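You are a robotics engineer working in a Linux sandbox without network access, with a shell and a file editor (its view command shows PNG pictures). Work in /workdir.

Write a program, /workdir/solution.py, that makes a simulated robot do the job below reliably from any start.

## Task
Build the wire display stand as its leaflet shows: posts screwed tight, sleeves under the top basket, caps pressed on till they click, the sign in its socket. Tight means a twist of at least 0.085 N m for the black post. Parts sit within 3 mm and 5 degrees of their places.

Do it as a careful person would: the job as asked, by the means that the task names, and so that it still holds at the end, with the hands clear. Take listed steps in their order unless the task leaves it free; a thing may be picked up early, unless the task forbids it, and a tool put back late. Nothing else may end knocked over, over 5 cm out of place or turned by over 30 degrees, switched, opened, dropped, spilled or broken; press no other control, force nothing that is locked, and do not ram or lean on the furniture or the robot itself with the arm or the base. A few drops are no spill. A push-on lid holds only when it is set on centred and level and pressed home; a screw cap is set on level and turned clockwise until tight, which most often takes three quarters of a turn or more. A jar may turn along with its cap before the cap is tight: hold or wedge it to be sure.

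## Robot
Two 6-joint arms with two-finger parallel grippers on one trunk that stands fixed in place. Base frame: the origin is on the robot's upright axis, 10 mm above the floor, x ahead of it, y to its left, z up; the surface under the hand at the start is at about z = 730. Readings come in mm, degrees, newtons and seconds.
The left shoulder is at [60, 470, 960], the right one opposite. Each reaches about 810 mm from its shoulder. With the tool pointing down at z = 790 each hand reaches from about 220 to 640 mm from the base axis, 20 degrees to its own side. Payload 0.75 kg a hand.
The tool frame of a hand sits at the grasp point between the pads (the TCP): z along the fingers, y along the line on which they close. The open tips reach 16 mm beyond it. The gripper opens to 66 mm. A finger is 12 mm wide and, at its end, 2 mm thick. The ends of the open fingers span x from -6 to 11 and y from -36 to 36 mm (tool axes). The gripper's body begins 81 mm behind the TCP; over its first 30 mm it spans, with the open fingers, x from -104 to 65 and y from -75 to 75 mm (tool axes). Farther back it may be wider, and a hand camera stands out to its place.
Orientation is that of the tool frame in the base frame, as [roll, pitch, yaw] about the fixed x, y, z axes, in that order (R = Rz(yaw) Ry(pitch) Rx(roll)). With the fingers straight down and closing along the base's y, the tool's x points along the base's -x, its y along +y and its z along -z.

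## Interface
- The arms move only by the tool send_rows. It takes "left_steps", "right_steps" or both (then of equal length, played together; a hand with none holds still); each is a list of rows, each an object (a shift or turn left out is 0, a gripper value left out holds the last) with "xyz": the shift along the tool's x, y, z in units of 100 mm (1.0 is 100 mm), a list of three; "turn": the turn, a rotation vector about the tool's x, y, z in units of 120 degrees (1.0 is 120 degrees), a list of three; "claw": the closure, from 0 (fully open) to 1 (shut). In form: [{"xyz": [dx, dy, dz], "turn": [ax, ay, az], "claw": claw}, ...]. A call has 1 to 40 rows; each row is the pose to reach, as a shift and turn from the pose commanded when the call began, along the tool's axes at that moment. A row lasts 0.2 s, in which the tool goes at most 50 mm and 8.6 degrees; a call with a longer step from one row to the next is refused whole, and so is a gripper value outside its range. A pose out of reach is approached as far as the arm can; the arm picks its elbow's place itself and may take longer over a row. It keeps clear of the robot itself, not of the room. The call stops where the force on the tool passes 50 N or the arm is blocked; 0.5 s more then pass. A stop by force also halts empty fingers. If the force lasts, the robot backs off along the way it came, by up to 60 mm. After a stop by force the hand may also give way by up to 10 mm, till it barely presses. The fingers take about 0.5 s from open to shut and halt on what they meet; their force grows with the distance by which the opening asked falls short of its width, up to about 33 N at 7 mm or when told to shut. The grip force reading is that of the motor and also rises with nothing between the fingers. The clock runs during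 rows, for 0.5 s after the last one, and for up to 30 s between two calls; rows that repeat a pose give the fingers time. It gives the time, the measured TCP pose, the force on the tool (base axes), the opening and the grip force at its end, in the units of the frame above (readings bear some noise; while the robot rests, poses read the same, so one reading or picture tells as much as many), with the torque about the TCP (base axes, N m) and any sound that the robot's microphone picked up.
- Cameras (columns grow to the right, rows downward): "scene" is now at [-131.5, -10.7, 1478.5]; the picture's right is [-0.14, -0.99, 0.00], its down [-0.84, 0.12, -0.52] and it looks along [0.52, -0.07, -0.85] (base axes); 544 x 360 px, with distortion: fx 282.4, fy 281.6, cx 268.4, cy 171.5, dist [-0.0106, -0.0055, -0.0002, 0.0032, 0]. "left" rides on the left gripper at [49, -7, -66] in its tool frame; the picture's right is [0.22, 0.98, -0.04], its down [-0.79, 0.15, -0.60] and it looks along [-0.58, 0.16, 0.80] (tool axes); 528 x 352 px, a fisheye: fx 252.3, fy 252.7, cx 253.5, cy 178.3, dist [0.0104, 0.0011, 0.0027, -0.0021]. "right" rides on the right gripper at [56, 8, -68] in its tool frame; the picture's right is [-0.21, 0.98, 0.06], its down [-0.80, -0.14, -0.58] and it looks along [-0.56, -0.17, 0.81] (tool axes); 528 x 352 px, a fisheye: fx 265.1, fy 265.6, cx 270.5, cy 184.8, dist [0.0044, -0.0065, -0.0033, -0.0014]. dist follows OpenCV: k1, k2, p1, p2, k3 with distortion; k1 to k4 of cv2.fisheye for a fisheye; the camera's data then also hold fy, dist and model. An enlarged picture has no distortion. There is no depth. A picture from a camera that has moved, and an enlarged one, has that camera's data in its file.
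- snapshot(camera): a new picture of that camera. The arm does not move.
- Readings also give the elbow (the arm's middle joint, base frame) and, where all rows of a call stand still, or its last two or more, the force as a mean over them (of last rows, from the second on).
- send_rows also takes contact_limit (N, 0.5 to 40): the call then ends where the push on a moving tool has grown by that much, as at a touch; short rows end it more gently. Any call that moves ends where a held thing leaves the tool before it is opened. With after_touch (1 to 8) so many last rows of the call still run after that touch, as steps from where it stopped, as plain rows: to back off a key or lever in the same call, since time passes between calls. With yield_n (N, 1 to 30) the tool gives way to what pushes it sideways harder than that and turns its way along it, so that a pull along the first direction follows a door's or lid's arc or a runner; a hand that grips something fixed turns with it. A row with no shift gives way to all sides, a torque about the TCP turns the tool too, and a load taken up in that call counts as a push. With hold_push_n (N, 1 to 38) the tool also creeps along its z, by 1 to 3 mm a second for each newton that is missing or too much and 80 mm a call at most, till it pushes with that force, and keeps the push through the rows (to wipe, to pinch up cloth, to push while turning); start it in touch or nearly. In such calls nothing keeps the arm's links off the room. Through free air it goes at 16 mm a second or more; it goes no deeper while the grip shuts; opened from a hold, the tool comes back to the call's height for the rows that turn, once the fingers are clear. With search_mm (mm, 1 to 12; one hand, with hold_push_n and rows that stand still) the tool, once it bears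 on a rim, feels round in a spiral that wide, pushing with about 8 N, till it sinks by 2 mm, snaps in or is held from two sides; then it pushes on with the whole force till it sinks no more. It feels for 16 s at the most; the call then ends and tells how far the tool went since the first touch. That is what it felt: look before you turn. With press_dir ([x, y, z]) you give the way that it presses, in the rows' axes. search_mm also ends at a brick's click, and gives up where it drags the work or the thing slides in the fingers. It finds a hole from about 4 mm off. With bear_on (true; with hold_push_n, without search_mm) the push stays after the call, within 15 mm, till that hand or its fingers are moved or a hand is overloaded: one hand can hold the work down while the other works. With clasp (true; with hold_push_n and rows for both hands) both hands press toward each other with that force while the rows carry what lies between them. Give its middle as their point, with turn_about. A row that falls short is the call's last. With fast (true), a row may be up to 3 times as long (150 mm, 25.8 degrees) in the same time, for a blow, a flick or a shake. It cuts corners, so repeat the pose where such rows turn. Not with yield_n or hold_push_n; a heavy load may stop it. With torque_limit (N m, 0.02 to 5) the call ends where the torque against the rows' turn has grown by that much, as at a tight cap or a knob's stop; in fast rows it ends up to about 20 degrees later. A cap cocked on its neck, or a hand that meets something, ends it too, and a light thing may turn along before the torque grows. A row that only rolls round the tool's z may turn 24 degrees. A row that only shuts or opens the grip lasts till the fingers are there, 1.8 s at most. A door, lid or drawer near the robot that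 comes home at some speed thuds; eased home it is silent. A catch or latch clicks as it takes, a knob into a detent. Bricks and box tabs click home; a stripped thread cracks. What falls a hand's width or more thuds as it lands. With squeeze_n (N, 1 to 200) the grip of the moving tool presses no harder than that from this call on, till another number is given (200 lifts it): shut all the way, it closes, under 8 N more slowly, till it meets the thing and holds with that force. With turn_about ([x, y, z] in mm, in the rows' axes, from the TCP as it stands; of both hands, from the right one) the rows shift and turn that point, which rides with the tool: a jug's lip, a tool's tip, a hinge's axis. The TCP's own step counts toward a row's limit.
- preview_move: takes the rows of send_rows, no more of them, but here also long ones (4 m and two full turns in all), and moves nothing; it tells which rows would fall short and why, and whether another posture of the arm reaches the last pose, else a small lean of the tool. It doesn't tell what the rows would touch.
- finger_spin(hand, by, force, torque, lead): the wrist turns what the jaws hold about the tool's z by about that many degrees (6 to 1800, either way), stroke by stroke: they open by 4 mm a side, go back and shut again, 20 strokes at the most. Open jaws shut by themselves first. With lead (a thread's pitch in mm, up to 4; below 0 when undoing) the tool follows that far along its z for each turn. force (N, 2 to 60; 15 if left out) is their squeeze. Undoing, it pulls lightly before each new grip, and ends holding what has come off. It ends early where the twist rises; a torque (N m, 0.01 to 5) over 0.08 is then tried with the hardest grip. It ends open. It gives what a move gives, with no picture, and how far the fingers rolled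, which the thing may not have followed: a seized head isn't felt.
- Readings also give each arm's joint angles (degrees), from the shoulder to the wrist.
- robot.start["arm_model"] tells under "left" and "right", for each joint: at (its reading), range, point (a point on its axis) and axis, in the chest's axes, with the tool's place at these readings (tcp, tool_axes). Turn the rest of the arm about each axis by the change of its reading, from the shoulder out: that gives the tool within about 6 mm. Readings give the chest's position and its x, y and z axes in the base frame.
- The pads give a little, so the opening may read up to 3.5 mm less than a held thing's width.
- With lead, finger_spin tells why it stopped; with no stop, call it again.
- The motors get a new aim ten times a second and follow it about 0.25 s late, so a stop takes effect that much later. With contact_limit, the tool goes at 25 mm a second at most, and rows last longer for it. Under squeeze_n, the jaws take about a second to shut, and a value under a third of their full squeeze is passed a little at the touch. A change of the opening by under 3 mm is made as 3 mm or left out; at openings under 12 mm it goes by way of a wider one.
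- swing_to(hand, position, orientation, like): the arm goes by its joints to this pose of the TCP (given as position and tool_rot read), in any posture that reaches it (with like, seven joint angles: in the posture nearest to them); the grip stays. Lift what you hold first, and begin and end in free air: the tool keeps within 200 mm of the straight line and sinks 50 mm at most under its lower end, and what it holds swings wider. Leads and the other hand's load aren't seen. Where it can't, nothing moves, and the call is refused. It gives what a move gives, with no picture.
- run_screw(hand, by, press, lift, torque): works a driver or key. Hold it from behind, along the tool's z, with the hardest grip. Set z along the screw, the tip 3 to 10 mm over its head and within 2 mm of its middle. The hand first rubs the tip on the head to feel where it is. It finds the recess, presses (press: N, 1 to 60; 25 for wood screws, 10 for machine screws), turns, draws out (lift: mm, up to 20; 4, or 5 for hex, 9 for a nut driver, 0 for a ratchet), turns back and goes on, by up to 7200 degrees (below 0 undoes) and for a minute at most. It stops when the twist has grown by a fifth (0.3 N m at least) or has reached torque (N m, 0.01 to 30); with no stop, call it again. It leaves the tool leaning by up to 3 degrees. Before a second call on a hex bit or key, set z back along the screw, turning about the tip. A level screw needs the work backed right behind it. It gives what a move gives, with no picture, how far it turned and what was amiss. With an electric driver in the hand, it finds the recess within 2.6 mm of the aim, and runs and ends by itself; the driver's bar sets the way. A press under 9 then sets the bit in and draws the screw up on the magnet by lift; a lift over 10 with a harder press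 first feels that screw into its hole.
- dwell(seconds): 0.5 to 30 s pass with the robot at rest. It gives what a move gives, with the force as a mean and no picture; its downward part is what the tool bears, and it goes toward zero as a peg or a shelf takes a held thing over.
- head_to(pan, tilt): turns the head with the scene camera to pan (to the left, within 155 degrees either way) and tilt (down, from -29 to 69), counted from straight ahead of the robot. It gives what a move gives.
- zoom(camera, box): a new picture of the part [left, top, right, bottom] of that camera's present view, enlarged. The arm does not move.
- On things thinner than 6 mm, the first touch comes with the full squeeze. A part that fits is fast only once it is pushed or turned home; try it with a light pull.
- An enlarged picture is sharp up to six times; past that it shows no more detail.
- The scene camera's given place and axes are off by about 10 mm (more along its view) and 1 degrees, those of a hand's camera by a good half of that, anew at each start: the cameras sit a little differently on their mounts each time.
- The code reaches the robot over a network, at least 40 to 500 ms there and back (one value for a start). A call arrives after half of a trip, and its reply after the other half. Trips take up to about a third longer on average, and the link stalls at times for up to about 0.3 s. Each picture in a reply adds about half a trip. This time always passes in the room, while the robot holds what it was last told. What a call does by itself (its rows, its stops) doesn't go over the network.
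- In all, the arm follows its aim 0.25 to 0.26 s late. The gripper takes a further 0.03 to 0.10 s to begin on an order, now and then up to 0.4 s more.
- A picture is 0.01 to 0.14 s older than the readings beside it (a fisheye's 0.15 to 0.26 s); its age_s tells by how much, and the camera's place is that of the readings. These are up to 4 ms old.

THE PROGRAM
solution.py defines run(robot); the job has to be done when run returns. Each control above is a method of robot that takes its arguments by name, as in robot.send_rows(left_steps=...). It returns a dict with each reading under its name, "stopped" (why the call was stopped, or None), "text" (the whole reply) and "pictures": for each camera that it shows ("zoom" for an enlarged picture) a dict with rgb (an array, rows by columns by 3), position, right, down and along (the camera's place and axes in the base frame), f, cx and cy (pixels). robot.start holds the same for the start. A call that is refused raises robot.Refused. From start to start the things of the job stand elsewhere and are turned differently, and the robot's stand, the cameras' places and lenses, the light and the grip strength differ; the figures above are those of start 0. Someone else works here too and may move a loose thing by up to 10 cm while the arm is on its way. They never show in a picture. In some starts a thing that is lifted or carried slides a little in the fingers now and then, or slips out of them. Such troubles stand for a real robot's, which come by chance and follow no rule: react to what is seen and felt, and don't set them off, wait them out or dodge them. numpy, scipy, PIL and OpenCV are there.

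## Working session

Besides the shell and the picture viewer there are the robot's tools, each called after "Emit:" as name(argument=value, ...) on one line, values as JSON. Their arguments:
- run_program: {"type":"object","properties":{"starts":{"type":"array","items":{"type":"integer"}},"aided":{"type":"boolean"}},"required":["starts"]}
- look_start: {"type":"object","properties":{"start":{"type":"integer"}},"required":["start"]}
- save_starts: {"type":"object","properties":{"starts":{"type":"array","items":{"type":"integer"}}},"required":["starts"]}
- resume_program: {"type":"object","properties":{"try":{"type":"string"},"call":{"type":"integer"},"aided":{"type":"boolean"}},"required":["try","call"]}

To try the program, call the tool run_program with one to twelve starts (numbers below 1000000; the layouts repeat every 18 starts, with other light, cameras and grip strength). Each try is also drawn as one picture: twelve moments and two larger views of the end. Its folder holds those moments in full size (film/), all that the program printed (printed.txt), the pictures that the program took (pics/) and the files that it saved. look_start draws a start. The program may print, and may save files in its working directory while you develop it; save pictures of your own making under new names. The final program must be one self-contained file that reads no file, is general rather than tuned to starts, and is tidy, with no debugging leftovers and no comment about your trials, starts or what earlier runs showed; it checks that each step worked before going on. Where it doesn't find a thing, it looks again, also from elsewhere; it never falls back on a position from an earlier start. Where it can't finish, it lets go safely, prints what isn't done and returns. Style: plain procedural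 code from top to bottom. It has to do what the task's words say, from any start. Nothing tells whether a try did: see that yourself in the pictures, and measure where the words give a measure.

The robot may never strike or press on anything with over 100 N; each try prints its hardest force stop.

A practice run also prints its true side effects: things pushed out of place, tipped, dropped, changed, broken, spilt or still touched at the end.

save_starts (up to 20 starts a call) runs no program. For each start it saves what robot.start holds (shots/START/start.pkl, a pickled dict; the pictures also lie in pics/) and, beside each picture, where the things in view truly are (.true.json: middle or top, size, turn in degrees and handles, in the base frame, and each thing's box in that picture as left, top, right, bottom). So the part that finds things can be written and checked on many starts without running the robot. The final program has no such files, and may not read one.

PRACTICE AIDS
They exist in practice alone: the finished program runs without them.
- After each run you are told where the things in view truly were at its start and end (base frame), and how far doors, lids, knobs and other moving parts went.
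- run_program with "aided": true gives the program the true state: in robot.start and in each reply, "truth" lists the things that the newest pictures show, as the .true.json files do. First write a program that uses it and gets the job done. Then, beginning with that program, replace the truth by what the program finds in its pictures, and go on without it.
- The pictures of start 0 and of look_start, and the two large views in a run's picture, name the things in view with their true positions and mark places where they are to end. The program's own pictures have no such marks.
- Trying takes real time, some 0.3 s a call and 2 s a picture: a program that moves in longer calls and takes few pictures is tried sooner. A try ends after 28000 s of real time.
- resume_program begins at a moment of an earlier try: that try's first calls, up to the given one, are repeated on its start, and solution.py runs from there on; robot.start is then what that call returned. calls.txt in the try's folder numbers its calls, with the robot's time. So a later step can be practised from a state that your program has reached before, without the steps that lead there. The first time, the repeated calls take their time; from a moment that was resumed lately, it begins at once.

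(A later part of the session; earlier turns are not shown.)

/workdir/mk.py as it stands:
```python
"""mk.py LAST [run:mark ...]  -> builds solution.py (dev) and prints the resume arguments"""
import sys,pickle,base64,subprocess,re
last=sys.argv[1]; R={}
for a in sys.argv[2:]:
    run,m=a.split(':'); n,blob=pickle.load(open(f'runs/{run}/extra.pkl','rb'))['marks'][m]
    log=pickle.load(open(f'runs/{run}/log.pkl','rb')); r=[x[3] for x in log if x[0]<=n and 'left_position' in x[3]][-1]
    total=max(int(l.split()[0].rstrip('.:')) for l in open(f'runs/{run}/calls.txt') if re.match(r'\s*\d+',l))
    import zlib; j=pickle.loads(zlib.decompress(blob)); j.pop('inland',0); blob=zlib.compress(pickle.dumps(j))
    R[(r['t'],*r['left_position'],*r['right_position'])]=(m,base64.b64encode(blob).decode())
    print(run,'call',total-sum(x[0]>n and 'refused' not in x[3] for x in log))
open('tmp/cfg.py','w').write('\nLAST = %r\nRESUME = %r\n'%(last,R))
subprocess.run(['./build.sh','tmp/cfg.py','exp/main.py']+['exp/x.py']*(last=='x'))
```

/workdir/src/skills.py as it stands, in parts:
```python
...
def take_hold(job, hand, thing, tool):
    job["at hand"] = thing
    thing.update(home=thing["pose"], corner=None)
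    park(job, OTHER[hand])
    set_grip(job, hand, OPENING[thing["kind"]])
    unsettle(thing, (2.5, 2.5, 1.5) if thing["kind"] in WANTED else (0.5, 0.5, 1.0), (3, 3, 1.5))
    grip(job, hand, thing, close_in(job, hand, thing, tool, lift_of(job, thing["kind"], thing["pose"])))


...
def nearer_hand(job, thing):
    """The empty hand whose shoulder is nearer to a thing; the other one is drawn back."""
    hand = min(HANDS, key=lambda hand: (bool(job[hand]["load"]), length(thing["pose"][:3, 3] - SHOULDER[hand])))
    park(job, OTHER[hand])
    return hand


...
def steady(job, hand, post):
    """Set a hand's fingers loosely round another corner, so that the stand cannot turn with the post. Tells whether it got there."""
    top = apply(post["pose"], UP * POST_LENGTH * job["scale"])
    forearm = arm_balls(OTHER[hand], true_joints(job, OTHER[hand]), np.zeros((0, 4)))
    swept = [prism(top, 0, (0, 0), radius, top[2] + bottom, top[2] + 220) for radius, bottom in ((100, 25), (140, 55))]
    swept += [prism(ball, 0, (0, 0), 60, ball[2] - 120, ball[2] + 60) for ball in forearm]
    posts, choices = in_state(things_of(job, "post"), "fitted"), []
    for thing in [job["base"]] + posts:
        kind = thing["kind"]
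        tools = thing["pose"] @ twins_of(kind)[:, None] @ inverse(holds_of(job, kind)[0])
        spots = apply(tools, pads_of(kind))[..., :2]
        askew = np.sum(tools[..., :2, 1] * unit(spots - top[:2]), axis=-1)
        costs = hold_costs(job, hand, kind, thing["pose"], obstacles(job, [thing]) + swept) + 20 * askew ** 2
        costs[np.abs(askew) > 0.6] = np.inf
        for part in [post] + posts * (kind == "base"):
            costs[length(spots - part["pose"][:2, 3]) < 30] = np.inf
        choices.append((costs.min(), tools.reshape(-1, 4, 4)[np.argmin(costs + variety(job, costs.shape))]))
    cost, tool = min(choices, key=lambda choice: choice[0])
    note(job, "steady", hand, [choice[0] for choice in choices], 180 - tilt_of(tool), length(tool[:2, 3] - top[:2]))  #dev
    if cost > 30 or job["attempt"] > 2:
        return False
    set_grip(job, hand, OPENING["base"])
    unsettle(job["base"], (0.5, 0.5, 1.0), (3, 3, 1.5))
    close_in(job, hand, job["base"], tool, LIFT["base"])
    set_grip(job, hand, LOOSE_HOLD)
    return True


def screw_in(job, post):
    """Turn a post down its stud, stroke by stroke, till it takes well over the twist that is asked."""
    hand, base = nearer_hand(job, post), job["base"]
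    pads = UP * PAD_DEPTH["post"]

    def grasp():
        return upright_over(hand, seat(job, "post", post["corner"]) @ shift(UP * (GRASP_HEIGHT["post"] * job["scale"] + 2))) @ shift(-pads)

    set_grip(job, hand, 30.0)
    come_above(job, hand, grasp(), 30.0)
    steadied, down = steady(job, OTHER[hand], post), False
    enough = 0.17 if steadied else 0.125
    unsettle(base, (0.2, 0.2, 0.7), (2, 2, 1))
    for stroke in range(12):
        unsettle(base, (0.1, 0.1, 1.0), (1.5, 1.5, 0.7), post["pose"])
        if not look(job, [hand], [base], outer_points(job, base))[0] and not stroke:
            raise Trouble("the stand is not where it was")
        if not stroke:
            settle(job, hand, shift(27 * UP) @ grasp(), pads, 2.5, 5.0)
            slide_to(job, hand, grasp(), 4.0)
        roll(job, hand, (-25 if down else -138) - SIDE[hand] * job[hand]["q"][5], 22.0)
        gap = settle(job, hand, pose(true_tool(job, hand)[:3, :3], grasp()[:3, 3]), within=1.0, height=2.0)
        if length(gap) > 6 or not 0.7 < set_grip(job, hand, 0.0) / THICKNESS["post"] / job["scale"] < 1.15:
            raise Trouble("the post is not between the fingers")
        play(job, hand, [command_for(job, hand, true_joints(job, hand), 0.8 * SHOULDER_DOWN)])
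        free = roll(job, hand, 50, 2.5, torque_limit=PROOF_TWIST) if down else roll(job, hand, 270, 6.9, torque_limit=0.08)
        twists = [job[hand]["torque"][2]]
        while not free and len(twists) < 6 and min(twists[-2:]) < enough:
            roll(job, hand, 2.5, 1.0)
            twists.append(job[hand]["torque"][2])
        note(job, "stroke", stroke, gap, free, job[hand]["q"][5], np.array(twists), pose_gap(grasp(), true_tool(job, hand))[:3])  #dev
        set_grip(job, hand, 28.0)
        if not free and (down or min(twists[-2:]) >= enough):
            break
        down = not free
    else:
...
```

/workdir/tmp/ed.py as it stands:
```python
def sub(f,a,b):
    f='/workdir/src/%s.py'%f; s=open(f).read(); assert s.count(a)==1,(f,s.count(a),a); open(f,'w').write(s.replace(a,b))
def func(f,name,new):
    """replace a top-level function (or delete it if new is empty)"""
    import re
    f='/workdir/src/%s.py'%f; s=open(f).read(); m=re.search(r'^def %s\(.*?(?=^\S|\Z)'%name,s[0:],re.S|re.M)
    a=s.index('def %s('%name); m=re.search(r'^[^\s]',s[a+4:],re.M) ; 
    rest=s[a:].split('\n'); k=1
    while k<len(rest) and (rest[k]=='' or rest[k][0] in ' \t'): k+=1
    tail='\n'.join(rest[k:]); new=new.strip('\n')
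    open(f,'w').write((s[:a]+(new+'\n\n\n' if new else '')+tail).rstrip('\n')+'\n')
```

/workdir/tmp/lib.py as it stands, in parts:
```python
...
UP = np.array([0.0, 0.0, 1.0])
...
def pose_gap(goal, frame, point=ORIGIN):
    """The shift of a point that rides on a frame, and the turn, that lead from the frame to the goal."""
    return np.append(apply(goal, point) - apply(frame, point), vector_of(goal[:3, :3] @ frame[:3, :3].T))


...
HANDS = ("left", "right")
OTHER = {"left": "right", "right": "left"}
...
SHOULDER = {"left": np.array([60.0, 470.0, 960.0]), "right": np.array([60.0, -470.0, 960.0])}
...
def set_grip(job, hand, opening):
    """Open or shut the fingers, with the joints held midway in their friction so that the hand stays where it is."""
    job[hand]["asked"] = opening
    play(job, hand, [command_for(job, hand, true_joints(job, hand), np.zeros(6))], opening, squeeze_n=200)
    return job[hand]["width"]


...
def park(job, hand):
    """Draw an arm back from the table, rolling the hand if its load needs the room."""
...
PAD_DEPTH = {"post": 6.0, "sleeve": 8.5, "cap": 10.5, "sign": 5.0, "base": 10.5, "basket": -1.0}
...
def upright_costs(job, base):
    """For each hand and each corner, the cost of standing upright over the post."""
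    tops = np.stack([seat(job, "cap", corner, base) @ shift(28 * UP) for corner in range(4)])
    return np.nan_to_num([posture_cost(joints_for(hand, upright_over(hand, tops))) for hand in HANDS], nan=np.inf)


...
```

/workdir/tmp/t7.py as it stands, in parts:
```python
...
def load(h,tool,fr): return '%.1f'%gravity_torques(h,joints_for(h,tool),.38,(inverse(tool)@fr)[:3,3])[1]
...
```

```bash
cd /workdir/tmp && cat > e2.py <<'E'
from ed import *
sub('skills','''    hand, base = nearer_hand(job, post), job["base"]
    pads = UP * PAD_DEPTH["post"]
''','''    base, pads = job["base"], UP * PAD_DEPTH["post"]
    across = np.array([SHOULDER[hand][1] * pose_gap(post["pose"], base["pose"])[1] < 0 for hand in HANDS])
    costs = upright_costs(job, base["pose"])[:, post["corner"]] + 1.5 * across
    hand = HANDS[costs.argmin()] if costs.min() < np.inf else nearer_hand(job, post)
''')
sub('skills','''    set_grip(job, hand, 30.0)
''','''    park(job, OTHER[hand])
    set_grip(job, hand, 30.0)
''')
sub('skills','''    enough = 0.17 if steadied else 0.125
''','''    enough, tugs = (0.17, 5) if steadied else (0.125, 3)
''')
sub('skills','len(twists) < 6','len(twists) <= tugs')
sub('skills','''        costs[np.abs(askew) > 0.6] = np.inf
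''','''        costs[np.abs(askew) > 0.6] = np.inf
''')
E
python e2.py; sed -n '/^def screw_in/,/^def press_home/p' ../src/skills.py; python - <<'E'
import pickle
log=pickle.load(open('/workdir/runs/046_start142/log.pkl','rb'))
print([t for t in log[-3][3].get('truth') or log[-1][3]['truth'] if 'black' in t['name']][:1])
E
```

```text
def screw_in(job, post):
    """Turn a post down its stud, stroke by stroke, till it takes well over the twist that is asked."""
    base, pads = job["base"], UP * PAD_DEPTH["post"]
    across = np.array([SHOULDER[hand][1] * pose_gap(post["pose"], base["pose"])[1] < 0 for hand in HANDS])
    costs = upright_costs(job, base["pose"])[:, post["corner"]] + 1.5 * across
    hand = HANDS[costs.argmin()] if costs.min() < np.inf else nearer_hand(job, post)

    def grasp():
        return upright_over(hand, seat(job, "post", post["corner"]) @ shift(UP * (GRASP_HEIGHT["post"] * job["scale"] + 2))) @ shift(-pads)

    park(job, OTHER[hand])
    set_grip(job, hand, 30.0)
    come_above(job, hand, grasp(), 30.0)
    steadied, down = steady(job, OTHER[hand], post), False
    enough, tugs = (0.17, 5) if steadied else (0.125, 3)
    unsettle(base, (0.2, 0.2, 0.7), (2, 2, 1))
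    for stroke in range(12):
        unsettle(base, (0.1, 0.1, 1.0), (1.5, 1.5, 0.7), post["pose"])
        if not look(job, [hand], [base], outer_points(job, base))[0] and not stroke:
            raise Trouble("the stand is not where it was")
        if not stroke:
            settle(job, hand, shift(27 * UP) @ grasp(), pads, 2.5, 5.0)
            slide_to(job, hand, grasp(), 4.0)
        roll(job, hand, (-25 if down else -138) - SIDE[hand] * job[hand]["q"][5], 22.0)
        gap = settle(job, hand, pose(true_tool(job, hand)[:3, :3], grasp()[:3, 3]), within=1.0, height=2.0)
        if length(gap) > 6 or not 0.7 < set_grip(job, hand, 0.0) / THICKNESS["post"] / job["scale"] < 1.15:
            raise Trouble("the post is not between the fingers")
        play(job, hand, [command_for(job, hand, true_joints(job, hand), 0.8 * SHOULDER_DOWN)])
        free = roll(job, hand, 50, 2.5, torque_limit=PROOF_TWIST) if down else roll(job, hand, 270, 6.9, torque_limit=0.08)
        twists = [job[hand]["torque"][2]]
        while not free and len(twists) <= tugs and min(twists[-2:]) < enough:
            roll(job, hand, 2.5, 1.0)
            twists.append(job[hand]["torque"][2])
        note(job, "stroke", stroke, gap, free, job[hand]["q"][5], np.array(twists), pose_gap(grasp(), true_tool(job, hand))[:3])  #dev
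        set_grip(job, hand, 28.0)
        if not free and (down or min(twists[-2:]) >= enough):
            break
        down = not free
    else:
        raise Trouble("the post does not get tight")
    if steadied:
        set_grip(job, OTHER[hand], OPENING["base"])
        rise(job, OTHER[hand], LIFT["base"])
    rise(job, hand, 30.0)
    unsettle(base, (0.1, 0.1, 2.5), (1.5, 1.5, 0.5), post["pose"])
    post.update(pose=seat(job, "post", post["corner"]) @ shift(UP), doubt=doubt_of(0.5, (1.5, 1.5, 2.0)))
    roll(job, hand, -SIDE[hand] * job[hand]["q"][5] + 0.1, 22.0)
    look(job, [hand], [post, base], around(post["pose"] @ shift(45 * UP), 30, 30, 100))
    note(job, "screwed", seat_error(job, post))  #dev


def press_home(job, cap):
[{'name': 'black post', 'centre': [329.0, -72.0, 866.0], 'size': [19.0, 19.0, 139.0], 'yaw': 145.0, 'tilt': 0, 'foot_top_z': [796.0, 936.0]}]
```

```bash
cd /workdir && grep -c 'def steady' src/skills.py && grep -n 'tugs' src/skills.py | cut -c1-140 && python mk.py sign0 && cd tmp && python names.py ../solution.py | grep -v 'unused local'; ls ../runs | tail -2
```

```text
1
515:    enough, tugs = (0.17, 5) if steadied else (0.125, 3)
531:        while not free and len(twists) <= tugs and min(twists[-2:]) < enough:
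undefined experiment in run
unused top: ['_', 'fit_part', 'leaflet']
dups ['run', 'take_picture']
046_start151
046_start152
```

Emit:
run_program(starts=[127,137,140,151,153,154,155,156,157,158,159,160], aided=true)

```text
start 127: the program ran to its end; ended at 2392 s after 1631 calls; force stops 0; side effects: none; picture: runs/047_start127/film.png
truly, at the start (base frame, mm): stand base middle [626.0, 73.0, 767.0], turned -102.0 degrees; top basket middle [462.0, 99.0, 746.0], turned -101.0 degrees; price sign middle [552.0, -181.0, 776.0], turned -109.0 degrees; tapered sleeve middle [440.0, -232.0, 747.0], turned 57.0 degrees; tapered sleeve middle [702.0, -142.0, 747.0], turned -108.0 degrees; tapered sleeve middle [621.0, -171.0, 747.0], turned -23.0 degrees; tapered sleeve middle [358.0, -43.0, 747.0], turned -133.0 degrees; black post middle [454.0, 291.0, 811.0], turned -5.0 degrees; post cap middle [512.0, -205.0, 746.0], turned -127.0 degrees; black post middle [505.0, 308.0, 811.0], turned 137.0 degrees; post cap middle [517.0, -164.0, 746.0], turned -52.0 degrees; black post middle [555.0, 325.0, 811.0], turned -111.0 degrees; post cap middle [347.0, -238.0, 743.0], turned 103.0 degrees; black post middle [606.0, 342.0, 811.0], turned 62.0 degrees; post cap middle [361.0, -202.0, 743.0], turned 51.0 degrees; cork parts board middle [477.0, -154.0, 744.0], turned -109.0 degrees
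truly, at the end (base frame, mm): stand base middle [428.0, 54.0, 767.0], turned -109.0 degrees; top basket middle [428.0, 55.0, 901.0], turned -109.0 degrees; price sign middle [489.0, 33.0, 932.0], turned 71.0 degrees; tapered sleeve middle [339.0, -28.0, 899.0], turned 133.0 degrees; tapered sleeve middle [517.0, 137.0, 899.0], turned -127.0 degrees; black post middle [339.0, -28.0, 864.0], turned -66.0 degrees; post cap middle [449.0, -65.0, 935.0], turned -112.0 degrees; black post middle [407.0, 174.0, 864.0], turned 111.0 degrees; post cap middle [339.0, -28.0, 935.0], turned 26.0 degrees; black post middle [517.0, 137.0, 864.0], turned -177.0 degrees; post cap middle [517.0, 137.0, 935.0], turned -160.0 degrees; black post middle [449.0, -65.0, 864.0], turned -4.0 degrees; post cap middle [407.0, 174.0, 935.0], turned -73.0 degrees; post holder middle [530.0, 317.0, 750.0], turned -71.0 degrees; red tray middle [422.0, 506.0, 740.0], turned -77.0 degrees; desk lamp middle [590.0, -442.0, 1123.0], turned -106.0 degrees
truly, parts that move: desk lamp switch slides from 0 (shut) to 2 (open) mm: -0 at the start, -0 to -0 on the way, -0 at the end
Setback: the cap is not where it was.
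DONE []
real 3075 s, cpu 201 s

start 137: the program ran to its end; ended at 1957 s after 1422 calls; force stops 0; side effects: none; picture: runs/047_start137/film.png
truly, at the start (base frame, mm): stand base middle [605.0, 48.0, 769.0], turned -69.0 degrees; top basket middle [437.0, -24.0, 749.0], turned -80.0 degrees; price sign middle [564.0, -195.0, 777.0], turned -82.0 degrees; tapered sleeve middle [358.0, -174.0, 750.0], turned 127.0 degrees; tapered sleeve middle [556.0, -307.0, 750.0], turned 83.0 degrees; tapered sleeve middle [728.0, -229.0, 750.0], turned -113.0 degrees; tapered sleeve middle [650.0, -186.0, 750.0], turned 7.0 degrees; black post middle [487.0, 225.0, 811.0], turned -49.0 degrees; post cap middle [439.0, -318.0, 745.0], turned -118.0 degrees; black post middle [532.0, 250.0, 811.0], turned 119.0 degrees; post cap middle [650.0, -261.0, 745.0], turned -64.0 degrees; black post middle [576.0, 274.0, 811.0], turned -15.0 degrees; post cap middle [390.0, -331.0, 745.0], turned -80.0 degrees; black post middle [621.0, 299.0, 811.0], turned 42.0 degrees; post cap middle [323.0, 29.0, 745.0], turned 122.0 degrees; cork parts board middle [489.0, -205.0, 746.0], turned -82.0 degrees
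truly, at the end (base frame, mm): stand base middle [411.0, 18.0, 769.0], turned -101.0 degrees; top basket middle [411.0, 17.0, 896.0], turned -102.0 degrees; price sign middle [472.0, 4.0, 926.0], turned -104.0 degrees; tapered sleeve middle [486.0, 106.0, 894.0], turned -70.0 degrees; tapered sleeve middle [445.0, -94.0, 894.0], turned -10.0 degrees; black post middle [336.0, -71.0, 861.0], turned 145.0 degrees; black post middle [377.0, 128.0, 861.0], turned -3.0 degrees; post cap middle [445.0, -93.0, 929.0], turned -35.0 degrees; black post middle [486.0, 106.0, 861.0], turned 173.0 degrees; black post middle [445.0, -93.0, 861.0], turned -31.0 degrees; post cap middle [486.0, 106.0, 929.0], turned 120.0 degrees; red tray middle [364.0, 431.0, 744.0], turned -98.0 degrees; price block middle [351.0, 533.0, 757.0], turned -115.0 degrees; cork parts board middle [491.0, -205.0, 746.0], turned -82.0 degrees; post holder middle [556.0, 260.0, 753.0], turned -61.0 degrees; folded orange t-shirt middle [519.0, 513.0, 767.0]
DONE []
real 2832 s, cpu 179 s

start 140: the program ran to its end; ended at 2102 s after 1337 calls; force stops 0; side effects: none; picture: runs/047_start140/film.png
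truly, at the start (base frame, mm): stand base middle [620.0, 67.0, 776.0], turned -92.0 degrees; top basket middle [452.0, 80.0, 755.0], turned -96.0 degrees; price sign middle [565.0, -192.0, 785.0], turned -105.0 degrees; tapered sleeve middle [345.0, -96.0, 756.0], turned -46.0 degrees; tapered sleeve middle [502.0, -263.0, 756.0], turned 37.0 degrees; black post middle [493.0, 306.0, 821.0], turned -3.0 degrees; post cap middle [355.0, -244.0, 751.0], turned -41.0 degrees; black post middle [547.0, 306.0, 821.0], turned -110.0 degrees; post cap middle [419.0, -149.0, 755.0], turned -146.0 degrees; black post middle [601.0, 306.0, 821.0], turned -130.0 degrees; black post middle [656.0, 307.0, 821.0], turned -83.0 degrees; hold tag middle [322.0, -793.0, 904.0], turned -92.0 degrees; ink pad lid middle [499.0, -719.0, 917.0], turned to -0.0 degrees (shut 0.0, open 175.0); ink pad middle [499.0, -719.0, 909.0], turned 130.0 degrees; rubber stamp middle [505.0, -903.0, 942.0], turned -106.0 degrees; desk lamp middle [524.0, -414.0, 1131.0], turned -108.0 degrees
truly, at the end (base frame, mm): stand base middle [425.0, 37.0, 776.0], turned -101.0 degrees; top basket middle [425.0, 37.0, 913.0], turned -101.0 degrees; price sign middle [565.0, -192.0, 785.0], turned -105.0 degrees; tapered sleeve middle [503.0, 132.0, 911.0], turned -26.0 degrees; tapered sleeve middle [387.0, 155.0, 911.0], turned 57.0 degrees; black post middle [346.0, -59.0, 875.0], turned 101.0 degrees; black post middle [387.0, 155.0, 875.0], turned 35.0 degrees; post cap middle [463.0, -81.0, 947.0], turned 113.0 degrees; black post middle [504.0, 132.0, 875.0], turned 0.0 degrees; post cap middle [349.0, -179.0, 751.0], turned -35.0 degrees; black post middle [463.0, -81.0, 875.0], turned 11.0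 degrees; desk lamp middle [524.0, -414.0, 1131.0], turned -108.0 degrees; desk lamp switch middle [578.0, -480.0, 925.0], slid to -0.0 (shut 0.0, open 2.0); post holder middle [574.0, 306.0, 759.0], turned -90.0 degrees; cork parts board middle [487.0, -172.0, 752.0], turned -105.0 degrees; red tray middle [461.0, 561.0, 749.0], turned -117.0 degrees
truly, parts that move: ink pad lid turns from 0 (shut) to 175 (open) degrees: -0 at the start, -0 to -0 on the way, -0 at the end; desk lamp switch slides from 0 (shut) to 2 (open) mm: -0 at the start, -0 to -0 on the way, -0 at the end
Setback: the sleeve is not where it was.
Setback: the cap is not where it was.
Setback: the cap is not where it was.
Setback: the cap is not where it was.
Setback: the cap is not where it was.
Setback: the cap is not where it was.
Setback: the cap is not where it was.
undone: fit cap 2 []
real 2549 s, cpu 187 s

start 151: the program ran to its end; ended at 2082 s after 1382 calls; force stops 0; side effects: none; picture: runs/047_start151/film.png
truly, at the start (base frame, mm): stand base middle [601.0, 92.0, 778.0], turned -78.0 degrees; top basket middle [435.0, 39.0, 757.0], turned -86.0 degrees; price sign middle [539.0, -153.0, 785.0], turned -83.0 degrees; tapered sleeve middle [504.0, -241.0, 758.0], turned 87.0 degrees; tapered sleeve middle [496.0, -191.0, 762.0], turned 28.0 degrees; black post middle [382.0, 280.0, 820.0], turned -169.0 degrees; post cap middle [416.0, -146.0, 757.0], turned 98.0 degrees; black post middle [433.0, 291.0, 820.0], turned -35.0 degrees; black post middle [484.0, 301.0, 820.0], turned 51.0 degrees; post cap middle [336.0, -159.0, 754.0], turned -94.0 degrees; black post middle [534.0, 312.0, 820.0], turned -102.0 degrees; post cap middle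 [433.0, -230.0, 754.0], turned 136.0 degrees; hold tag middle [401.0, -802.0, 906.0], turned -84.0 degrees; ink pad lid middle [532.0, -682.0, 920.0], turned to -0.0 degrees (shut 0.0, open 175.0); ink pad middle [532.0, -682.0, 912.0], turned 46.0 degrees; rubber stamp middle [570.0, -852.0, 945.0], turned -67.0 degrees
truly, at the end (base frame, mm): stand base middle [408.0, 45.0, 778.0], turned -105.0 degrees; top basket middle [409.0, 45.0, 907.0], turned -105.0 degrees; price sign middle [471.0, 29.0, 937.0], turned -104.0 degrees; tapered sleeve middle [437.0, -69.0, 905.0], turned -104.0 degrees; black post middle [327.0, -40.0, 871.0], turned 29.0 degrees; black post middle [380.0, 160.0, 871.0], turned -172.0 degrees; post cap middle [436.0, -69.0, 940.0], turned 109.0 degrees; black post middle [489.0, 131.0, 871.0], turned -106.0 degrees; black post middle [436.0, -69.0, 871.0], turned 85.0 degrees; post holder middle [458.0, 296.0, 761.0], turned -78.0 degrees; red tray middle [367.0, 482.0, 752.0], turned -88.0 degrees; desk lamp middle [574.0, -458.0, 1134.0], turned -50.0 degrees; cork parts board middle [475.0, -152.0, 754.0], turned -85.0 degrees; desk lamp switch middle [659.0, -448.0, 928.0], slid to -0.0 (shut 0.0, open 2.0); price block middle [394.0, 645.0, 767.0], turned -34.0 degrees; folded orange t-shirt middle [557.0, 566.0, 775.0]
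truly, parts that move: ink pad lid turns from 0 (shut) to 175 (open) degrees: -0 at the start, -0 to -0 on the way, -0 at the end; desk lamp switch slides from 0 (shut) to 2 (open) mm: -0 at the start, -0 to -0 on the way, -0 at the end
DONE []
real 2710 s, cpu 166 s

start 153: the program ran to its end; ended at 2293 s after 1377 calls; force stops 0; side effects: none; picture: runs/047_start153/film.png
truly, at the start (base frame, mm): stand base middle [607.0, 82.0, 779.0], turned -79.0 degrees; top basket middle [425.0, 115.0, 759.0], turned -95.0 degrees; price sign middle [528.0, -160.0, 787.0], turned -102.0 degrees; tapered sleeve middle [675.0, -158.0, 760.0], turned 15.0 degrees; tapered sleeve middle [465.0, -107.0, 763.0], turned -62.0 degrees; tapered sleeve middle [495.0, -243.0, 760.0], turned 163.0 degrees; tapered sleeve middle [473.0, -163.0, 763.0], turned -86.0 degrees; black post middle [467.0, 373.0, 822.0], turned -16.0 degrees; post cap middle [407.0, -34.0, 755.0], turned 89.0 degrees; black post middle [515.0, 352.0, 822.0], turned 132.0 degrees; post cap middle [314.0, -240.0, 755.0], turned 38.0 degrees; black post middle [563.0, 331.0, 822.0], turned -126.0 degrees; post cap middle [357.0, -230.0, 755.0], turned 128.0 degrees; black post middle [610.0, 310.0, 822.0], turned -36.0 degrees; post cap middle [318.0, -142.0, 755.0], turned -19.0 degrees; cork parts board middle [453.0, -144.0, 756.0], turned -102.0 degrees
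truly, at the end (base frame, mm): stand base middle [385.0, 61.0, 779.0], turned -104.0 degrees; top basket middle [386.0, 61.0, 909.0], turned -103.0 degrees; price sign middle [449.0, 47.0, 940.0], turned -103.0 degrees; tapered sleeve middle [416.0, -53.0, 907.0], turned -92.0 degrees; tapered sleeve middle [465.0, 149.0, 907.0], turned 114.0 degrees; black post middle [416.0, -53.0, 873.0], turned 42.0 degrees; black post middle [354.0, 176.0, 873.0], turned -156.0 degrees; post cap middle [416.0, -53.0, 943.0], turned -59.0 degrees; black post middle [305.0, -27.0, 873.0], turned -64.0 degrees; black post middle [465.0, 149.0, 873.0], turned 15.0 degrees; desk lamp middle [557.0, -425.0, 1135.0], turned -96.0 degrees; post holder middle [537.0, 343.0, 763.0], turned -114.0 degrees; red tray middle [370.0, 559.0, 753.0], turned -101.0 degrees; cork parts board middle [453.0, -144.0, 756.0], turned -102.0 degrees; desk lamp switch middle [624.0, -480.0, 929.0], slid to -0.0 (shut 0.0, open 2.0); price block middle [408.0, 671.0, 766.0], turned -123.0 degrees
truly, parts that move: desk lamp switch slides from 0 (shut) to 2 (open) mm: -0 at the start, -0 to -0 on the way, -0 at the end
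DONE []
real 2954 s, cpu 151 s

start 154: the program ran to its end; ended at 2028 s after 1425 calls; force stops 0; side effects: none; picture: runs/047_start154/film.png
truly, at the start (base frame, mm): stand base middle [595.0, 23.0, 770.0], turned -90.0 degrees; top basket middle [415.0, 7.0, 750.0], turned -85.0 degrees; price sign middle [561.0, -214.0, 779.0], turned -81.0 degrees; tapered sleeve middle [649.0, -133.0, 751.0], turned 158.0 degrees; tapered sleeve middle [674.0, -209.0, 751.0], turned -18.0 degrees; tapered sleeve middle [545.0, -306.0, 751.0], turned 118.0 degrees; tapered sleeve middle [482.0, -254.0, 754.0], turned 50.0 degrees; black post middle [462.0, 270.0, 815.0], turned 25.0 degrees; post cap middle [444.0, -229.0, 750.0], turned 56.0 degrees; black post middle [512.0, 250.0, 815.0], turned 102.0 degrees; post cap middle [347.0, -248.0, 746.0], turned 101.0 degrees; black post middle [561.0, 230.0, 815.0], turned -110.0 degrees; post cap middle [483.0, -144.0, 746.0], turned 95.0 degrees; black post middle [611.0, 210.0, 815.0], turned 105.0 degrees; post cap middle [658.0, -256.0, 746.0], turned -144.0 degrees; cork parts board middle [497.0, -224.0, 747.0], turned -69.0 degrees
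truly, at the end (base frame, mm): stand base middle [399.0, 0.0, 770.0], turned -91.0 degrees; top basket middle [398.0, -1.0, 904.0], turned -91.0 degrees; price sign middle [465.0, -2.0, 935.0], turned -91.0 degrees; tapered sleeve middle [339.0, -106.0, 902.0], turned 13.0 degrees; tapered sleeve middle [455.0, -108.0, 902.0], turned 94.0 degrees; black post middle [339.0, -106.0, 867.0], turned -169.0 degrees; black post middle [342.0, 108.0, 867.0], turned -80.0 degrees; post cap middle [458.0, 106.0, 938.0], turned 121.0 degrees; black post middle [458.0, 106.0, 867.0], turned 80.0 degrees; post cap middle [455.0, -107.0, 938.0], turned 110.0 degrees; black post middle [455.0, -107.0, 867.0], turned -94.0 degrees; red tray middle [385.0, 424.0, 744.0], turned -83.0 degrees; price block middle [312.0, 513.0, 758.0], turned -114.0 degrees; cork parts board middle [498.0, -223.0, 747.0], turned -69.0 degrees; post holder middle [537.0, 240.0, 753.0], turned -112.0 degrees; folded orange t-shirt middle [568.0, 482.0, 767.0]
DONE []
real 2671 s, cpu 167 s

start 155: the program ran to its end; ended at 2164 s after 1419 calls; force stops 0; side effects: none; picture: runs/047_start155/film.png
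truly, at the start (base frame, mm): stand base middle [605.0, 48.0, 769.0], turned -69.0 degrees; top basket middle [437.0, -24.0, 749.0], turned -80.0 degrees; price sign middle [564.0, -195.0, 777.0], turned -82.0 degrees; tapered sleeve middle [358.0, -174.0, 750.0], turned 127.0 degrees; tapered sleeve middle [556.0, -307.0, 750.0], turned 83.0 degrees; black post middle [487.0, 225.0, 811.0], turned -49.0 degrees; post cap middle [439.0, -318.0, 745.0], turned -118.0 degrees; black post middle [532.0, 250.0, 811.0], turned 119.0 degrees; black post middle [576.0, 274.0, 811.0], turned -15.0 degrees; post cap middle [390.0, -331.0, 745.0], turned -80.0 degrees; black post middle [621.0, 299.0, 811.0], turned 42.0 degrees; post cap middle [323.0, 29.0, 745.0], turned 122.0 degrees; hold tag middle [414.0, -875.0, 898.0], turned -83.0 degrees; ink pad lid middle [584.0, -771.0, 912.0], turned to -0.0 degrees (shut 0.0, open 175.0); ink pad middle [584.0, -771.0, 904.0], turned 58.0 degrees; rubber stamp middle [579.0, -973.0, 937.0], turned -60.0 degrees
truly, at the end (base frame, mm): stand base middle [405.0, 13.0, 769.0], turned -98.0 degrees; top basket middle [405.0, 13.0, 896.0], turned -99.0 degrees; price sign middle [467.0, 4.0, 926.0], turned -99.0 degrees; tapered sleeve middle [445.0, -96.0, 894.0], turned 149.0 degrees; tapered sleeve middle [475.0, 106.0, 894.0], turned -65.0 degrees; tapered sleeve middle [365.0, 122.0, 894.0], turned -12.0 degrees; black post middle [335.0, -79.0, 861.0], turned 166.0 degrees; black post middle [474.0, 106.0, 861.0], turned -30.0 degrees; post cap middle [444.0, -96.0, 929.0], turned -13.0 degrees; black post middle [365.0, 122.0, 861.0], turned -143.0 degrees; black post middle [444.0, -96.0, 861.0], turned -23.0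 degrees; red tray middle [364.0, 431.0, 744.0], turned -98.0 degrees; price block middle [351.0, 533.0, 757.0], turned -115.0 degrees; cork parts board middle [489.0, -205.0, 746.0], turned -82.0 degrees; post holder middle [554.0, 262.0, 753.0], turned -62.0 degrees; folded orange t-shirt middle [519.0, 513.0, 767.0]
truly, parts that move: ink pad lid turns from 0 (shut) to 175 (open) degrees: -0 at the start, -0 to -0 on the way, -0 at the end
Setback: the cap has not come onto its seat.
DONE []
real 2945 s, cpu 194 s

start 156: the program ran to its end; ended at 1470 s after 1044 calls; force stops 0; side effects: none; picture: runs/047_start156/film.png
truly, at the start (base frame, mm): stand base middle [595.0, 123.0, 762.0], turned -111.0 degrees; top basket middle [408.0, 116.0, 742.0], turned -96.0 degrees; price sign middle [523.0, -126.0, 770.0], turned -104.0 degrees; tapered sleeve middle [309.0, 175.0, 743.0], turned -68.0 degrees; tapered sleeve middle [631.0, -108.0, 743.0], turned -79.0 degrees; tapered sleeve middle [334.0, -190.0, 743.0], turned 31.0 degrees; tapered sleeve middle [594.0, -81.0, 743.0], turned 68.0 degrees; black post middle [457.0, 288.0, 805.0], turned 30.0 degrees; post cap middle [473.0, -135.0, 742.0], turned -139.0 degrees; black post middle [507.0, 302.0, 805.0], turned 58.0 degrees; post cap middle [322.0, -24.0, 739.0], turned 15.0 degrees; black post middle [556.0, 316.0, 805.0], turned -82.0 degrees; post cap middle [392.0, -194.0, 739.0], turned 113.0 degrees; black post middle [605.0, 330.0, 805.0], turned 124.0 degrees; post cap middle [426.0, -55.0, 742.0], turned -15.0 degrees; cork parts board middle [449.0, -108.0, 739.0], turned -104.0 degrees
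truly, at the end (base frame, mm): stand base middle [393.0, 100.0, 762.0], turned -120.0 degrees; top basket middle [378.0, 109.0, 781.0], turned 150.0 degrees; price sign middle [523.0, -126.0, 770.0], turned -104.0 degrees; tapered sleeve middle [410.0, 403.0, 743.0], turned -28.0 degrees; tapered sleeve middle [390.0, -16.0, 888.0], turned -69.0 degrees; tapered sleeve middle [594.0, -81.0, 743.0], turned 68.0 degrees; black post middle [390.0, -16.0, 855.0], turned 25.0 degrees; post cap middle [473.0, -135.0, 742.0], turned -139.0 degrees; black post middle [294.0, 39.0, 855.0], turned 37.0 degrees; black post middle [396.0, 217.0, 855.0], turned -61.0 degrees; black post middle [493.0, 161.0, 855.0], turned 115.0 degrees; post cap middle [317.0, -87.0, 739.0], turned -75.0 degrees; desk lamp middle [466.0, -412.0, 1119.0], turned -138.0 degrees; desk lamp switch middle [479.0, -497.0, 913.0], slid to -0.0 (shut 0.0, open 2.0); post holder middle [531.0, 309.0, 746.0], turned -74.0 degrees; red tray middle [375.0, 565.0, 737.0], turned -78.0 degrees
truly, parts that move: desk lamp switch slides from 0 (shut) to 2 (open) mm: -0 at the start, -0 to -0 on the way, -0 at the end
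Setback: the sleeve is not where it was.
Setback: the sleeve is not where it was.
Setback: the sleeve is not where it was.
Setback: the sleeve is not where it was.
Setback: the sleeve is not where it was.
Setback: the base is nowhere to be seen.
undone: fit sleeve 2 []
real 1840 s, cpu 183 s

start 157: the program ran to its end; ended at 2092 s after 1378 calls; force stops 0; side effects: none; picture: runs/047_start157/film.png
truly, at the start (base frame, mm): stand base middle [614.0, 131.0, 767.0], turned -88.0 degrees; top basket middle [449.0, 120.0, 746.0], turned -89.0 degrees; price sign middle [547.0, -102.0, 775.0], turned -94.0 degrees; tapered sleeve middle [658.0, -117.0, 747.0], turned 61.0 degrees; tapered sleeve middle [375.0, -113.0, 751.0], turned -173.0 degrees; tapered sleeve middle [319.0, -113.0, 747.0], turned 162.0 degrees; tapered sleeve middle [331.0, -196.0, 747.0], turned 105.0 degrees; black post middle [439.0, 399.0, 811.0], turned -174.0 degrees; post cap middle [502.0, -200.0, 742.0], turned 46.0 degrees; black post middle [484.0, 371.0, 811.0], turned 84.0 degrees; post cap middle [381.0, -170.0, 742.0], turned 165.0 degrees; black post middle [528.0, 342.0, 811.0], turned -141.0 degrees; post cap middle [440.0, -58.0, 746.0], turned 138.0 degrees; black post middle [573.0, 313.0, 811.0], turned 51.0 degrees; post cap middle [444.0, -124.0, 746.0], turned 173.0 degrees; cork parts board middle [468.0, -97.0, 743.0], turned -94.0 degrees
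truly, at the end (base frame, mm): stand base middle [412.0, 198.0, 767.0], turned -95.0 degrees; top basket middle [412.0, 197.0, 900.0], turned -94.0 degrees; price sign middle [477.0, 192.0, 931.0], turned -94.0 degrees; tapered sleeve middle [478.0, 299.0, 898.0], turned -172.0 degrees; black post middle [461.0, 87.0, 863.0], turned -145.0 degrees; post cap middle [478.0, 299.0, 934.0], turned -2.0 degrees; black post middle [478.0, 299.0, 863.0], turned -166.0 degrees; post cap middle [461.0, 87.0, 934.0], turned -50.0 degrees; black post middle [346.0, 96.0, 863.0], turned -46.0 degrees; post cap middle [362.0, 308.0, 934.0], turned 134.0 degrees; black post middle [362.0, 308.0, 863.0], turned 165.0 degrees; post cap middle [346.0, 96.0, 934.0], turned 177.0 degrees; desk lamp middle [507.0, -429.0, 1122.0], turned -136.0 degrees; post holder middle [506.0, 356.0, 750.0], turned -123.0 degrees; ink pad lid middle [434.0, -651.0, 908.0], turned to -0.0 degrees (shut 0.0, open 175.0); red tray middle [448.0, 552.0, 741.0], turned -90.0 degrees
truly, parts that move: ink pad lid turns from 0 (shut) to 175 (open) degrees: -0 at the start, -0 to -0 on the way, -0 at the end
DONE []
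real 2802 s, cpu 172 s

start 158: the program ran to its end; ended at 553 s after 324 calls; force stops 0; side effects: none; picture: runs/047_start158/film.png
truly, at the start (base frame, mm): stand base middle [620.0, 67.0, 776.0], turned -92.0 degrees; top basket middle [452.0, 80.0, 755.0], turned -96.0 degrees; price sign middle [584.0, -141.0, 785.0], turned -83.0 degrees; black post middle [484.0, 317.0, 821.0], turned 78.0 degrees; black post middle [537.0, 306.0, 821.0], turned 78.0 degrees; black post middle [590.0, 294.0, 821.0], turned 78.0 degrees; black post middle [644.0, 283.0, 821.0], turned 78.0 degrees; hold tag middle [322.0, -793.0, 904.0], turned -92.0 degrees; price block middle [472.0, 692.0, 764.0], turned -49.0 degrees; ink pad lid middle [499.0, -719.0, 917.0], turned to -0.0 degrees (shut 0.0, open 175.0); ink pad middle [499.0, -719.0, 909.0], turned 130.0 degrees; rubber stamp middle [505.0, -903.0, 942.0], turned -106.0 degrees; red tray middle [461.0, 561.0, 749.0], turned -117.0 degrees; folded orange t-shirt middle [697.0, 549.0, 773.0]; desk lamp middle [524.0, -414.0, 1131.0], turned -108.0 degrees; folded orange t-shirt middle [701.0, 557.0, 753.0]
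truly, at the end (base frame, mm): stand base middle [620.0, 67.0, 776.0], turned -92.0 degrees; top basket middle [600.0, 68.0, 797.0], turned -2.0 degrees; price sign middle [544.0, -144.0, 785.0], turned -83.0 degrees; tapered sleeve middle [345.0, -96.0, 756.0], turned -46.0 degrees; tapered sleeve middle [689.0, -186.0, 756.0], turned -19.0 degrees; tapered sleeve middle [613.0, -213.0, 756.0], turned 18.0 degrees; black post middle [484.0, 317.0, 821.0], turned 78.0 degrees; black post middle [537.0, 306.0, 821.0], turned 78.0 degrees; post cap middle [369.0, -180.0, 755.0], turned -122.0 degrees; black post middle [590.0, 294.0, 821.0], turned 78.0 degrees; post cap middle [622.0, -258.0, 751.0], turned 45.0 degrees; black post middle [644.0, 283.0, 821.0], turned 78.0 degrees; post cap middle [681.0, -116.0, 751.0], turned 80.0 degrees; desk lamp middle [524.0, -414.0, 1131.0], turned -108.0 degrees; desk lamp switch middle [578.0, -480.0, 925.0], slid to -0.0 (shut 0.0, open 2.0); post holder middle [564.0, 300.0, 759.0], turned -102.0 degrees
truly, parts that move: ink pad lid turns from 0 (shut) to 175 (open) degrees: -0 at the start, -0 to -0 on the way, -0 at the end; desk lamp switch slides from 0 (shut) to 2 (open) mm: -0 at the start, -0 to -0 on the way, -0 at the end
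Setback: no hand can move the cap as it has to.
Setback: no hand can move the cap as it has to.
Setback: no hand can move the cap as it has to.
Setback: no hand can move the cap as it has to.
Setback: no hand can move the cap as it has to.
Setback: no hand can move the cap as it has to.
undone: free the parts behind the sign []
real 680 s, cpu 100 s

start 159: the program ran to its end; ended at 2771 s after 1629 calls; force stops 0; side effects: none; picture: runs/047_start159/film.png
truly, at the start (base frame, mm): stand base middle [601.0, 73.0, 782.0], turned -87.0 degrees; top basket middle [414.0, 76.0, 760.0], turned -96.0 degrees; price sign middle [552.0, -131.0, 790.0], turned -91.0 degrees; tapered sleeve middle [349.0, -222.0, 761.0], turned 110.0 degrees; tapered sleeve middle [628.0, -136.0, 761.0], turned -90.0 degrees; tapered sleeve middle [477.0, -80.0, 765.0], turned 117.0 degrees; tapered sleeve middle [594.0, -230.0, 761.0], turned 25.0 degrees; black post middle [438.0, 334.0, 827.0], turned -82.0 degrees; post cap middle [338.0, -128.0, 757.0], turned -159.0 degrees; black post middle [485.0, 307.0, 827.0], turned 164.0 degrees; post cap middle [392.0, -172.0, 760.0], turned 57.0 degrees; black post middle [532.0, 280.0, 827.0], turned 63.0 degrees; post cap middle [392.0, -248.0, 757.0], turned -150.0 degrees; black post middle [579.0, 252.0, 827.0], turned 105.0 degrees; post cap middle [447.0, -227.0, 757.0], turned 41.0 degrees; desk lamp middle [544.0, -386.0, 1136.0], turned -131.0 degrees
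truly, at the end (base frame, mm): stand base middle [415.0, 71.0, 782.0], turned -117.0 degrees; top basket middle [415.0, 72.0, 918.0], turned -117.0 degrees; price sign middle [475.0, 41.0, 949.0], turned -117.0 degrees; tapered sleeve middle [418.0, -53.0, 916.0], turned 79.0 degrees; tapered sleeve middle [518.0, 141.0, 916.0], turned -89.0 degrees; black post middle [418.0, -53.0, 880.0], turned 159.0 degrees; black post middle [312.0, 2.0, 880.0], turned 45.0 degrees; post cap middle [418.0, -53.0, 953.0], turned 78.0 degrees; black post middle [518.0, 141.0, 880.0], turned -11.0 degrees; black post middle [412.0, 195.0, 880.0], turned 24.0 degrees; desk lamp middle [544.0, -386.0, 1136.0], turned -131.0 degrees; desk lamp switch middle [567.0, -468.0, 930.0], slid to -0.0 (shut 0.0, open 2.0); red tray middle [333.0, 498.0, 755.0], turned -59.0 degrees; post holder middle [509.0, 293.0, 764.0], turned -120.0 degrees; cork parts board middle [473.0, -130.0, 757.0], turned -91.0 degrees; price block middle [310.0, 675.0, 761.0], turned -65.0 degrees
truly, parts that move: desk lamp switch slides from 0 (shut) to 2 (open) mm: -0 at the start, -0 to -0 on the way, -0 at the end
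Setback: the cap is not where it was.
DONE []
real 3446 s, cpu 192 s

start 160: the program ran to its end; ended at 3514 s after 2295 calls; force stops 0; side effects: none; picture: runs/047_start160/film.png
truly, at the start (base frame, mm): stand base middle [618.0, -111.0, 774.0], turned -110.0 degrees; top basket middle [450.0, -95.0, 754.0], turned -103.0 degrees; price sign middle [529.0, -288.0, 781.0], turned -90.0 degrees; tapered sleeve middle [337.0, -140.0, 755.0], turned 176.0 degrees; tapered sleeve middle [643.0, -355.0, 755.0], turned -76.0 degrees; tapered sleeve middle [319.0, -291.0, 755.0], turned 35.0 degrees; black post middle [453.0, 198.0, 816.0], turned -25.0 degrees; post cap middle [464.0, -379.0, 750.0], turned -56.0 degrees; black post middle [503.0, 194.0, 816.0], turned -84.0 degrees; post cap middle [615.0, -264.0, 750.0], turned -34.0 degrees; black post middle [554.0, 190.0, 816.0], turned 34.0 degrees; post cap middle [602.0, -319.0, 750.0], turned -121.0 degrees; black post middle [605.0, 186.0, 816.0], turned 1.0 degrees; post cap middle [402.0, -362.0, 750.0], turned 137.0 degrees; desk lamp middle [495.0, -540.0, 1130.0], turned -137.0 degrees; post holder middle [529.0, 192.0, 757.0], turned -95.0 degrees
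truly, at the end (base frame, mm): stand base middle [402.0, 15.0, 774.0], turned -101.0 degrees; top basket middle [403.0, 16.0, 901.0], turned -101.0 degrees; price sign middle [530.0, -331.0, 779.0], turned -95.0 degrees; tapered sleeve middle [476.0, 106.0, 899.0], turned 166.0 degrees; tapered sleeve middle [366.0, 126.0, 899.0], turned 29.0 degrees; tapered sleeve middle [329.0, -75.0, 899.0], turned 53.0 degrees; black post middle [328.0, -75.0, 866.0], turned 150.0 degrees; post cap middle [476.0, 105.0, 934.0], turned 69.0 degrees; black post middle [476.0, 105.0, 866.0], turned 95.0 degrees; post cap middle [328.0, -75.0, 934.0], turned -29.0 degrees; black post middle [366.0, 126.0, 866.0], turned -136.0 degrees; post cap middle [438.0, -96.0, 934.0], turned -122.0 degrees; black post middle [438.0, -96.0, 866.0], turned 178.0 degrees; post cap middle [366.0, 126.0, 934.0], turned -58.0 degrees; red tray middle [375.0, 398.0, 748.0], turned -69.0 degrees; cork parts board middle [458.0, -290.0, 751.0], turned -93.0 degrees
truly, parts that move: desk lamp switch slides from 0 (shut) to 2 (open) mm: -0 at the start, -0 to -0 on the way, -0 at the end; light switch rocker turns from -7 (shut) to 7 (open) degrees: 7 at the start, 7 to 7 on the way, 7 at the end
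Setback: the sleeve is not where it was.
Setback: the sign is not where it was.
Setback: the sign is nowhere to be seen.
Setback: the sign is nowhere to be seen.
Setback: the sign is nowhere to be seen.
Setback: the sign is nowhere to be seen.
Setback: the right arm cannot swing: it found no way there; nothing moved.
undone: fit the sign []
real 3884 s, cpu 290 s
```

```bash
cd /workdir; for s in 140 156; do echo == $s; grep -v 'fit [0-9]* bas' runs/047_start$s/notes.txt | grep -B3 'TROUBLE' | grep -v '^--' | cut -c1-150; grep 'identify' runs/047_start$s/notes.txt | cut -c1-40,95-200; done
```

```text
== 140
781 fetch sleeve 0 right 4.45 32.00
788   fit 788 sleeve 0.01 2 [-0.11 -0.03  0.  ] [-0.05  0.34  0.06]
791   fit 791 sleeve 0.06 16 [ 1.24 -0.27  0.01] [ 0.22 -5.37  0.71]
791 TROUBLE fit_part > fetch > take > take_hold > close_in <run_path>.Trouble: the sleeve is not where it was
1178 fetch cap 3 right 3.74 20.00
1184   fit 1184 cap 0.84 234 [-0.26 -0.17  0.04] [-0.53  0.21 -1.4 ]
1187   fit 1187 cap 0.01 0 [0.01 0.01 0.  ] [-0.02  0.04 -0.03]
1187 TROUBLE fit_part > fetch > take > take_hold > close_in <run_path>.Trouble: the cap is not where it was
1210 fetch cap 3 right 4.08 19.98
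1214   fit 1214 cap 0.85 223 [ 0.12 -0.08  0.04] [-0.41  0.33  0.24]
1217   fit 1217 cap 0.02 1 [0.02 0.01 0.  ] [-0.06  0.08 -0.02]
1217 TROUBLE fit_part > fetch > take > take_hold > close_in <run_path>.Trouble: the cap is not where it was
1239 fetch cap 3 right 3.99 20.14
1243   fit 1243 cap 0.81 219 [-0.13  0.04  0.16] [-0.52  0.53  0.34]
1246   fit 1246 cap 0.02 1 [ 0.01 -0.    0.  ] [ 0.03  0.02 -0.08]
1246 TROUBLE fit_part > fetch > take > take_hold > close_in <run_path>.Trouble: the cap is not where it was
1267 fetch cap 3 right 3.89 16.13
1271   fit 1271 cap 0.86 288 [-0.12  0.02  0.06] [-0.26  0.1  -0.33]
1274   fit 1274 cap 0.00 0 [ 0.  0. -0.] [-0.  0.  0.]
1274 TROUBLE fit_part > fetch > take > take_hold > close_in <run_path>.Trouble: the cap is not where it was
1298 fetch cap 3 right 4.12 20.01
1302   fit 1302 cap 0.81 222 [-0.12 -0.1  -0.12] [-0.14 -0.39  0.37]
1305   fit 1305 cap 0.04 2 [ 0.02 -0.02  0.  ] [0.08 0.04 0.13]
1305 TROUBLE fit_part > fetch > take > take_hold > close_in <run_path>.Trouble: the cap is not where it was
1325 fetch cap 3 right 4.02 20.04
1329   fit 1329 cap 0.83 223 [-0.05 -0.06  0.01] [-0.3  -0.04 -0.1 ]
1332   fit 1332 cap 0.02 1 [-0.    0.01 -0.  ] [-0.06  0.02 -0.08]
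1332 TROUBLE fit_part > fetch > take > take_hold > close_in <run_path>.Trouble: the cap is not where it was
816 identify sleeve [ 0.02 -0.02 -0.   -0.   -0.  ] [ 652.1  -106.16  746.3 ] 0.06
882 identify sleeve [0.97 0.43 0.2  0.16695.86 -138.78  744.3 ] 0.15
1210 identify cap [0.9  0.62 0.3  0.29 05.74 -162.12  743.5 ] 0.25
1239 identify cap [0.91 0.62 0.36 0.21 06.25 -162.71  743.74] 0.19
1267 identify cap [0.91 0.63 0.37 0.25 06.12 -162.32  744.18] 0.20
1298 identify cap [0.89 0.63 0.32 0.28 06.23 -162.26  743.54] 0.28
1325 identify cap [0.92 0.69 0.28 0.27 06.31 -162.77  744.05] 0.21
== 156
884 fetch sleeve 3 right 3.26 24.00
890   fit 890 sleeve 0.92 256 [-0.04 -0.18 -0.03] [-2.59  0.45 -2.63]
893   fit 893 sleeve 0.02 0 [-0.  0. -0.] [-0.01 -0.01 -0.03]
893 TROUBLE fit_part > fetch > take > take_hold > close_in <run_path>.Trouble: the sleeve is not where it was
918 fetch sleeve 3 right 3.33 23.90
922   fit 922 sleeve 0.94 248 [ 0.08 -0.08 -0.04] [-1.6   0.47  0.84]
925   fit 925 sleeve 0.19 59 [ 7.97 -3.7  -0.8 ] [-8.49 -6.48 -5.83]
925 TROUBLE fit_part > fetch > take > take_hold > close_in <run_path>.Trouble: the sleeve is not where it was
953 fetch sleeve 3 right 3.29 23.69
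959   fit 959 sleeve 0.95 229 [ 0.12 -0.27  0.02] [-0.79 -0.29  0.67]
962   fit 962 sleeve 0.32 13 [-1.62 -2.86 -0.03] [-3.32  0.59 -2.04]
962 TROUBLE fit_part > fetch > take > take_hold > close_in <run_path>.Trouble: the sleeve is not where it was
989 fetch sleeve 3 right 3.32 23.85
993   fit 993 sleeve 0.94 235 [-0.01 -0.12 -0.03] [-0.74 -0.82  1.  ]
996   fit 996 sleeve 0.32 13 [-0.57  1.57  0.  ] [-0.09  1.19  0.27]
996 TROUBLE fit_part > fetch > take > take_hold > close_in <run_path>.Trouble: the sleeve is not where it was
1024 fetch sleeve 3 right 3.31 23.81
1028   fit 1028 sleeve 0.93 261 [-0.01 -0.19  0.03] [-0.87 -0.78  0.64]
1031   fit 1031 sleeve 0.34 75 [ 9.22 34.63 -0.05] [-2.04 -0.6   2.96]
1031 TROUBLE fit_part > fetch > take > take_hold > close_in <run_path>.Trouble: the sleeve is not where it was
1041 shelf base 0.49 [16.59 29.03  0.37  0.38 -0.1   0.03]
1042 TROUBLE recover <run_path>.Trouble: the base is nowhere to be seen
218 identify sleeve [0.92 0.39 0.17 0.16631.64 -116.98  728.99] 0.17
228 identify cap [0.95 0.79 0.31 0.28 0.44 -28.4  729.82] 0.39
918 identify sleeve [0.9  0.41 0.22 0.1994.9  -89.41 729.64] 0.10
953 identify sleeve [0.94 0.37 0.16 0.2796.31 -87.58 729.6 ] 0.24
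989 identify sleeve [0.89 0.4  0.15 0.2 96.95 -91.12 729.56] 0.20
1024 identify sleeve [0.9  0.39 0.2  0.1596.26 -91.39 729.24] 0.23
```

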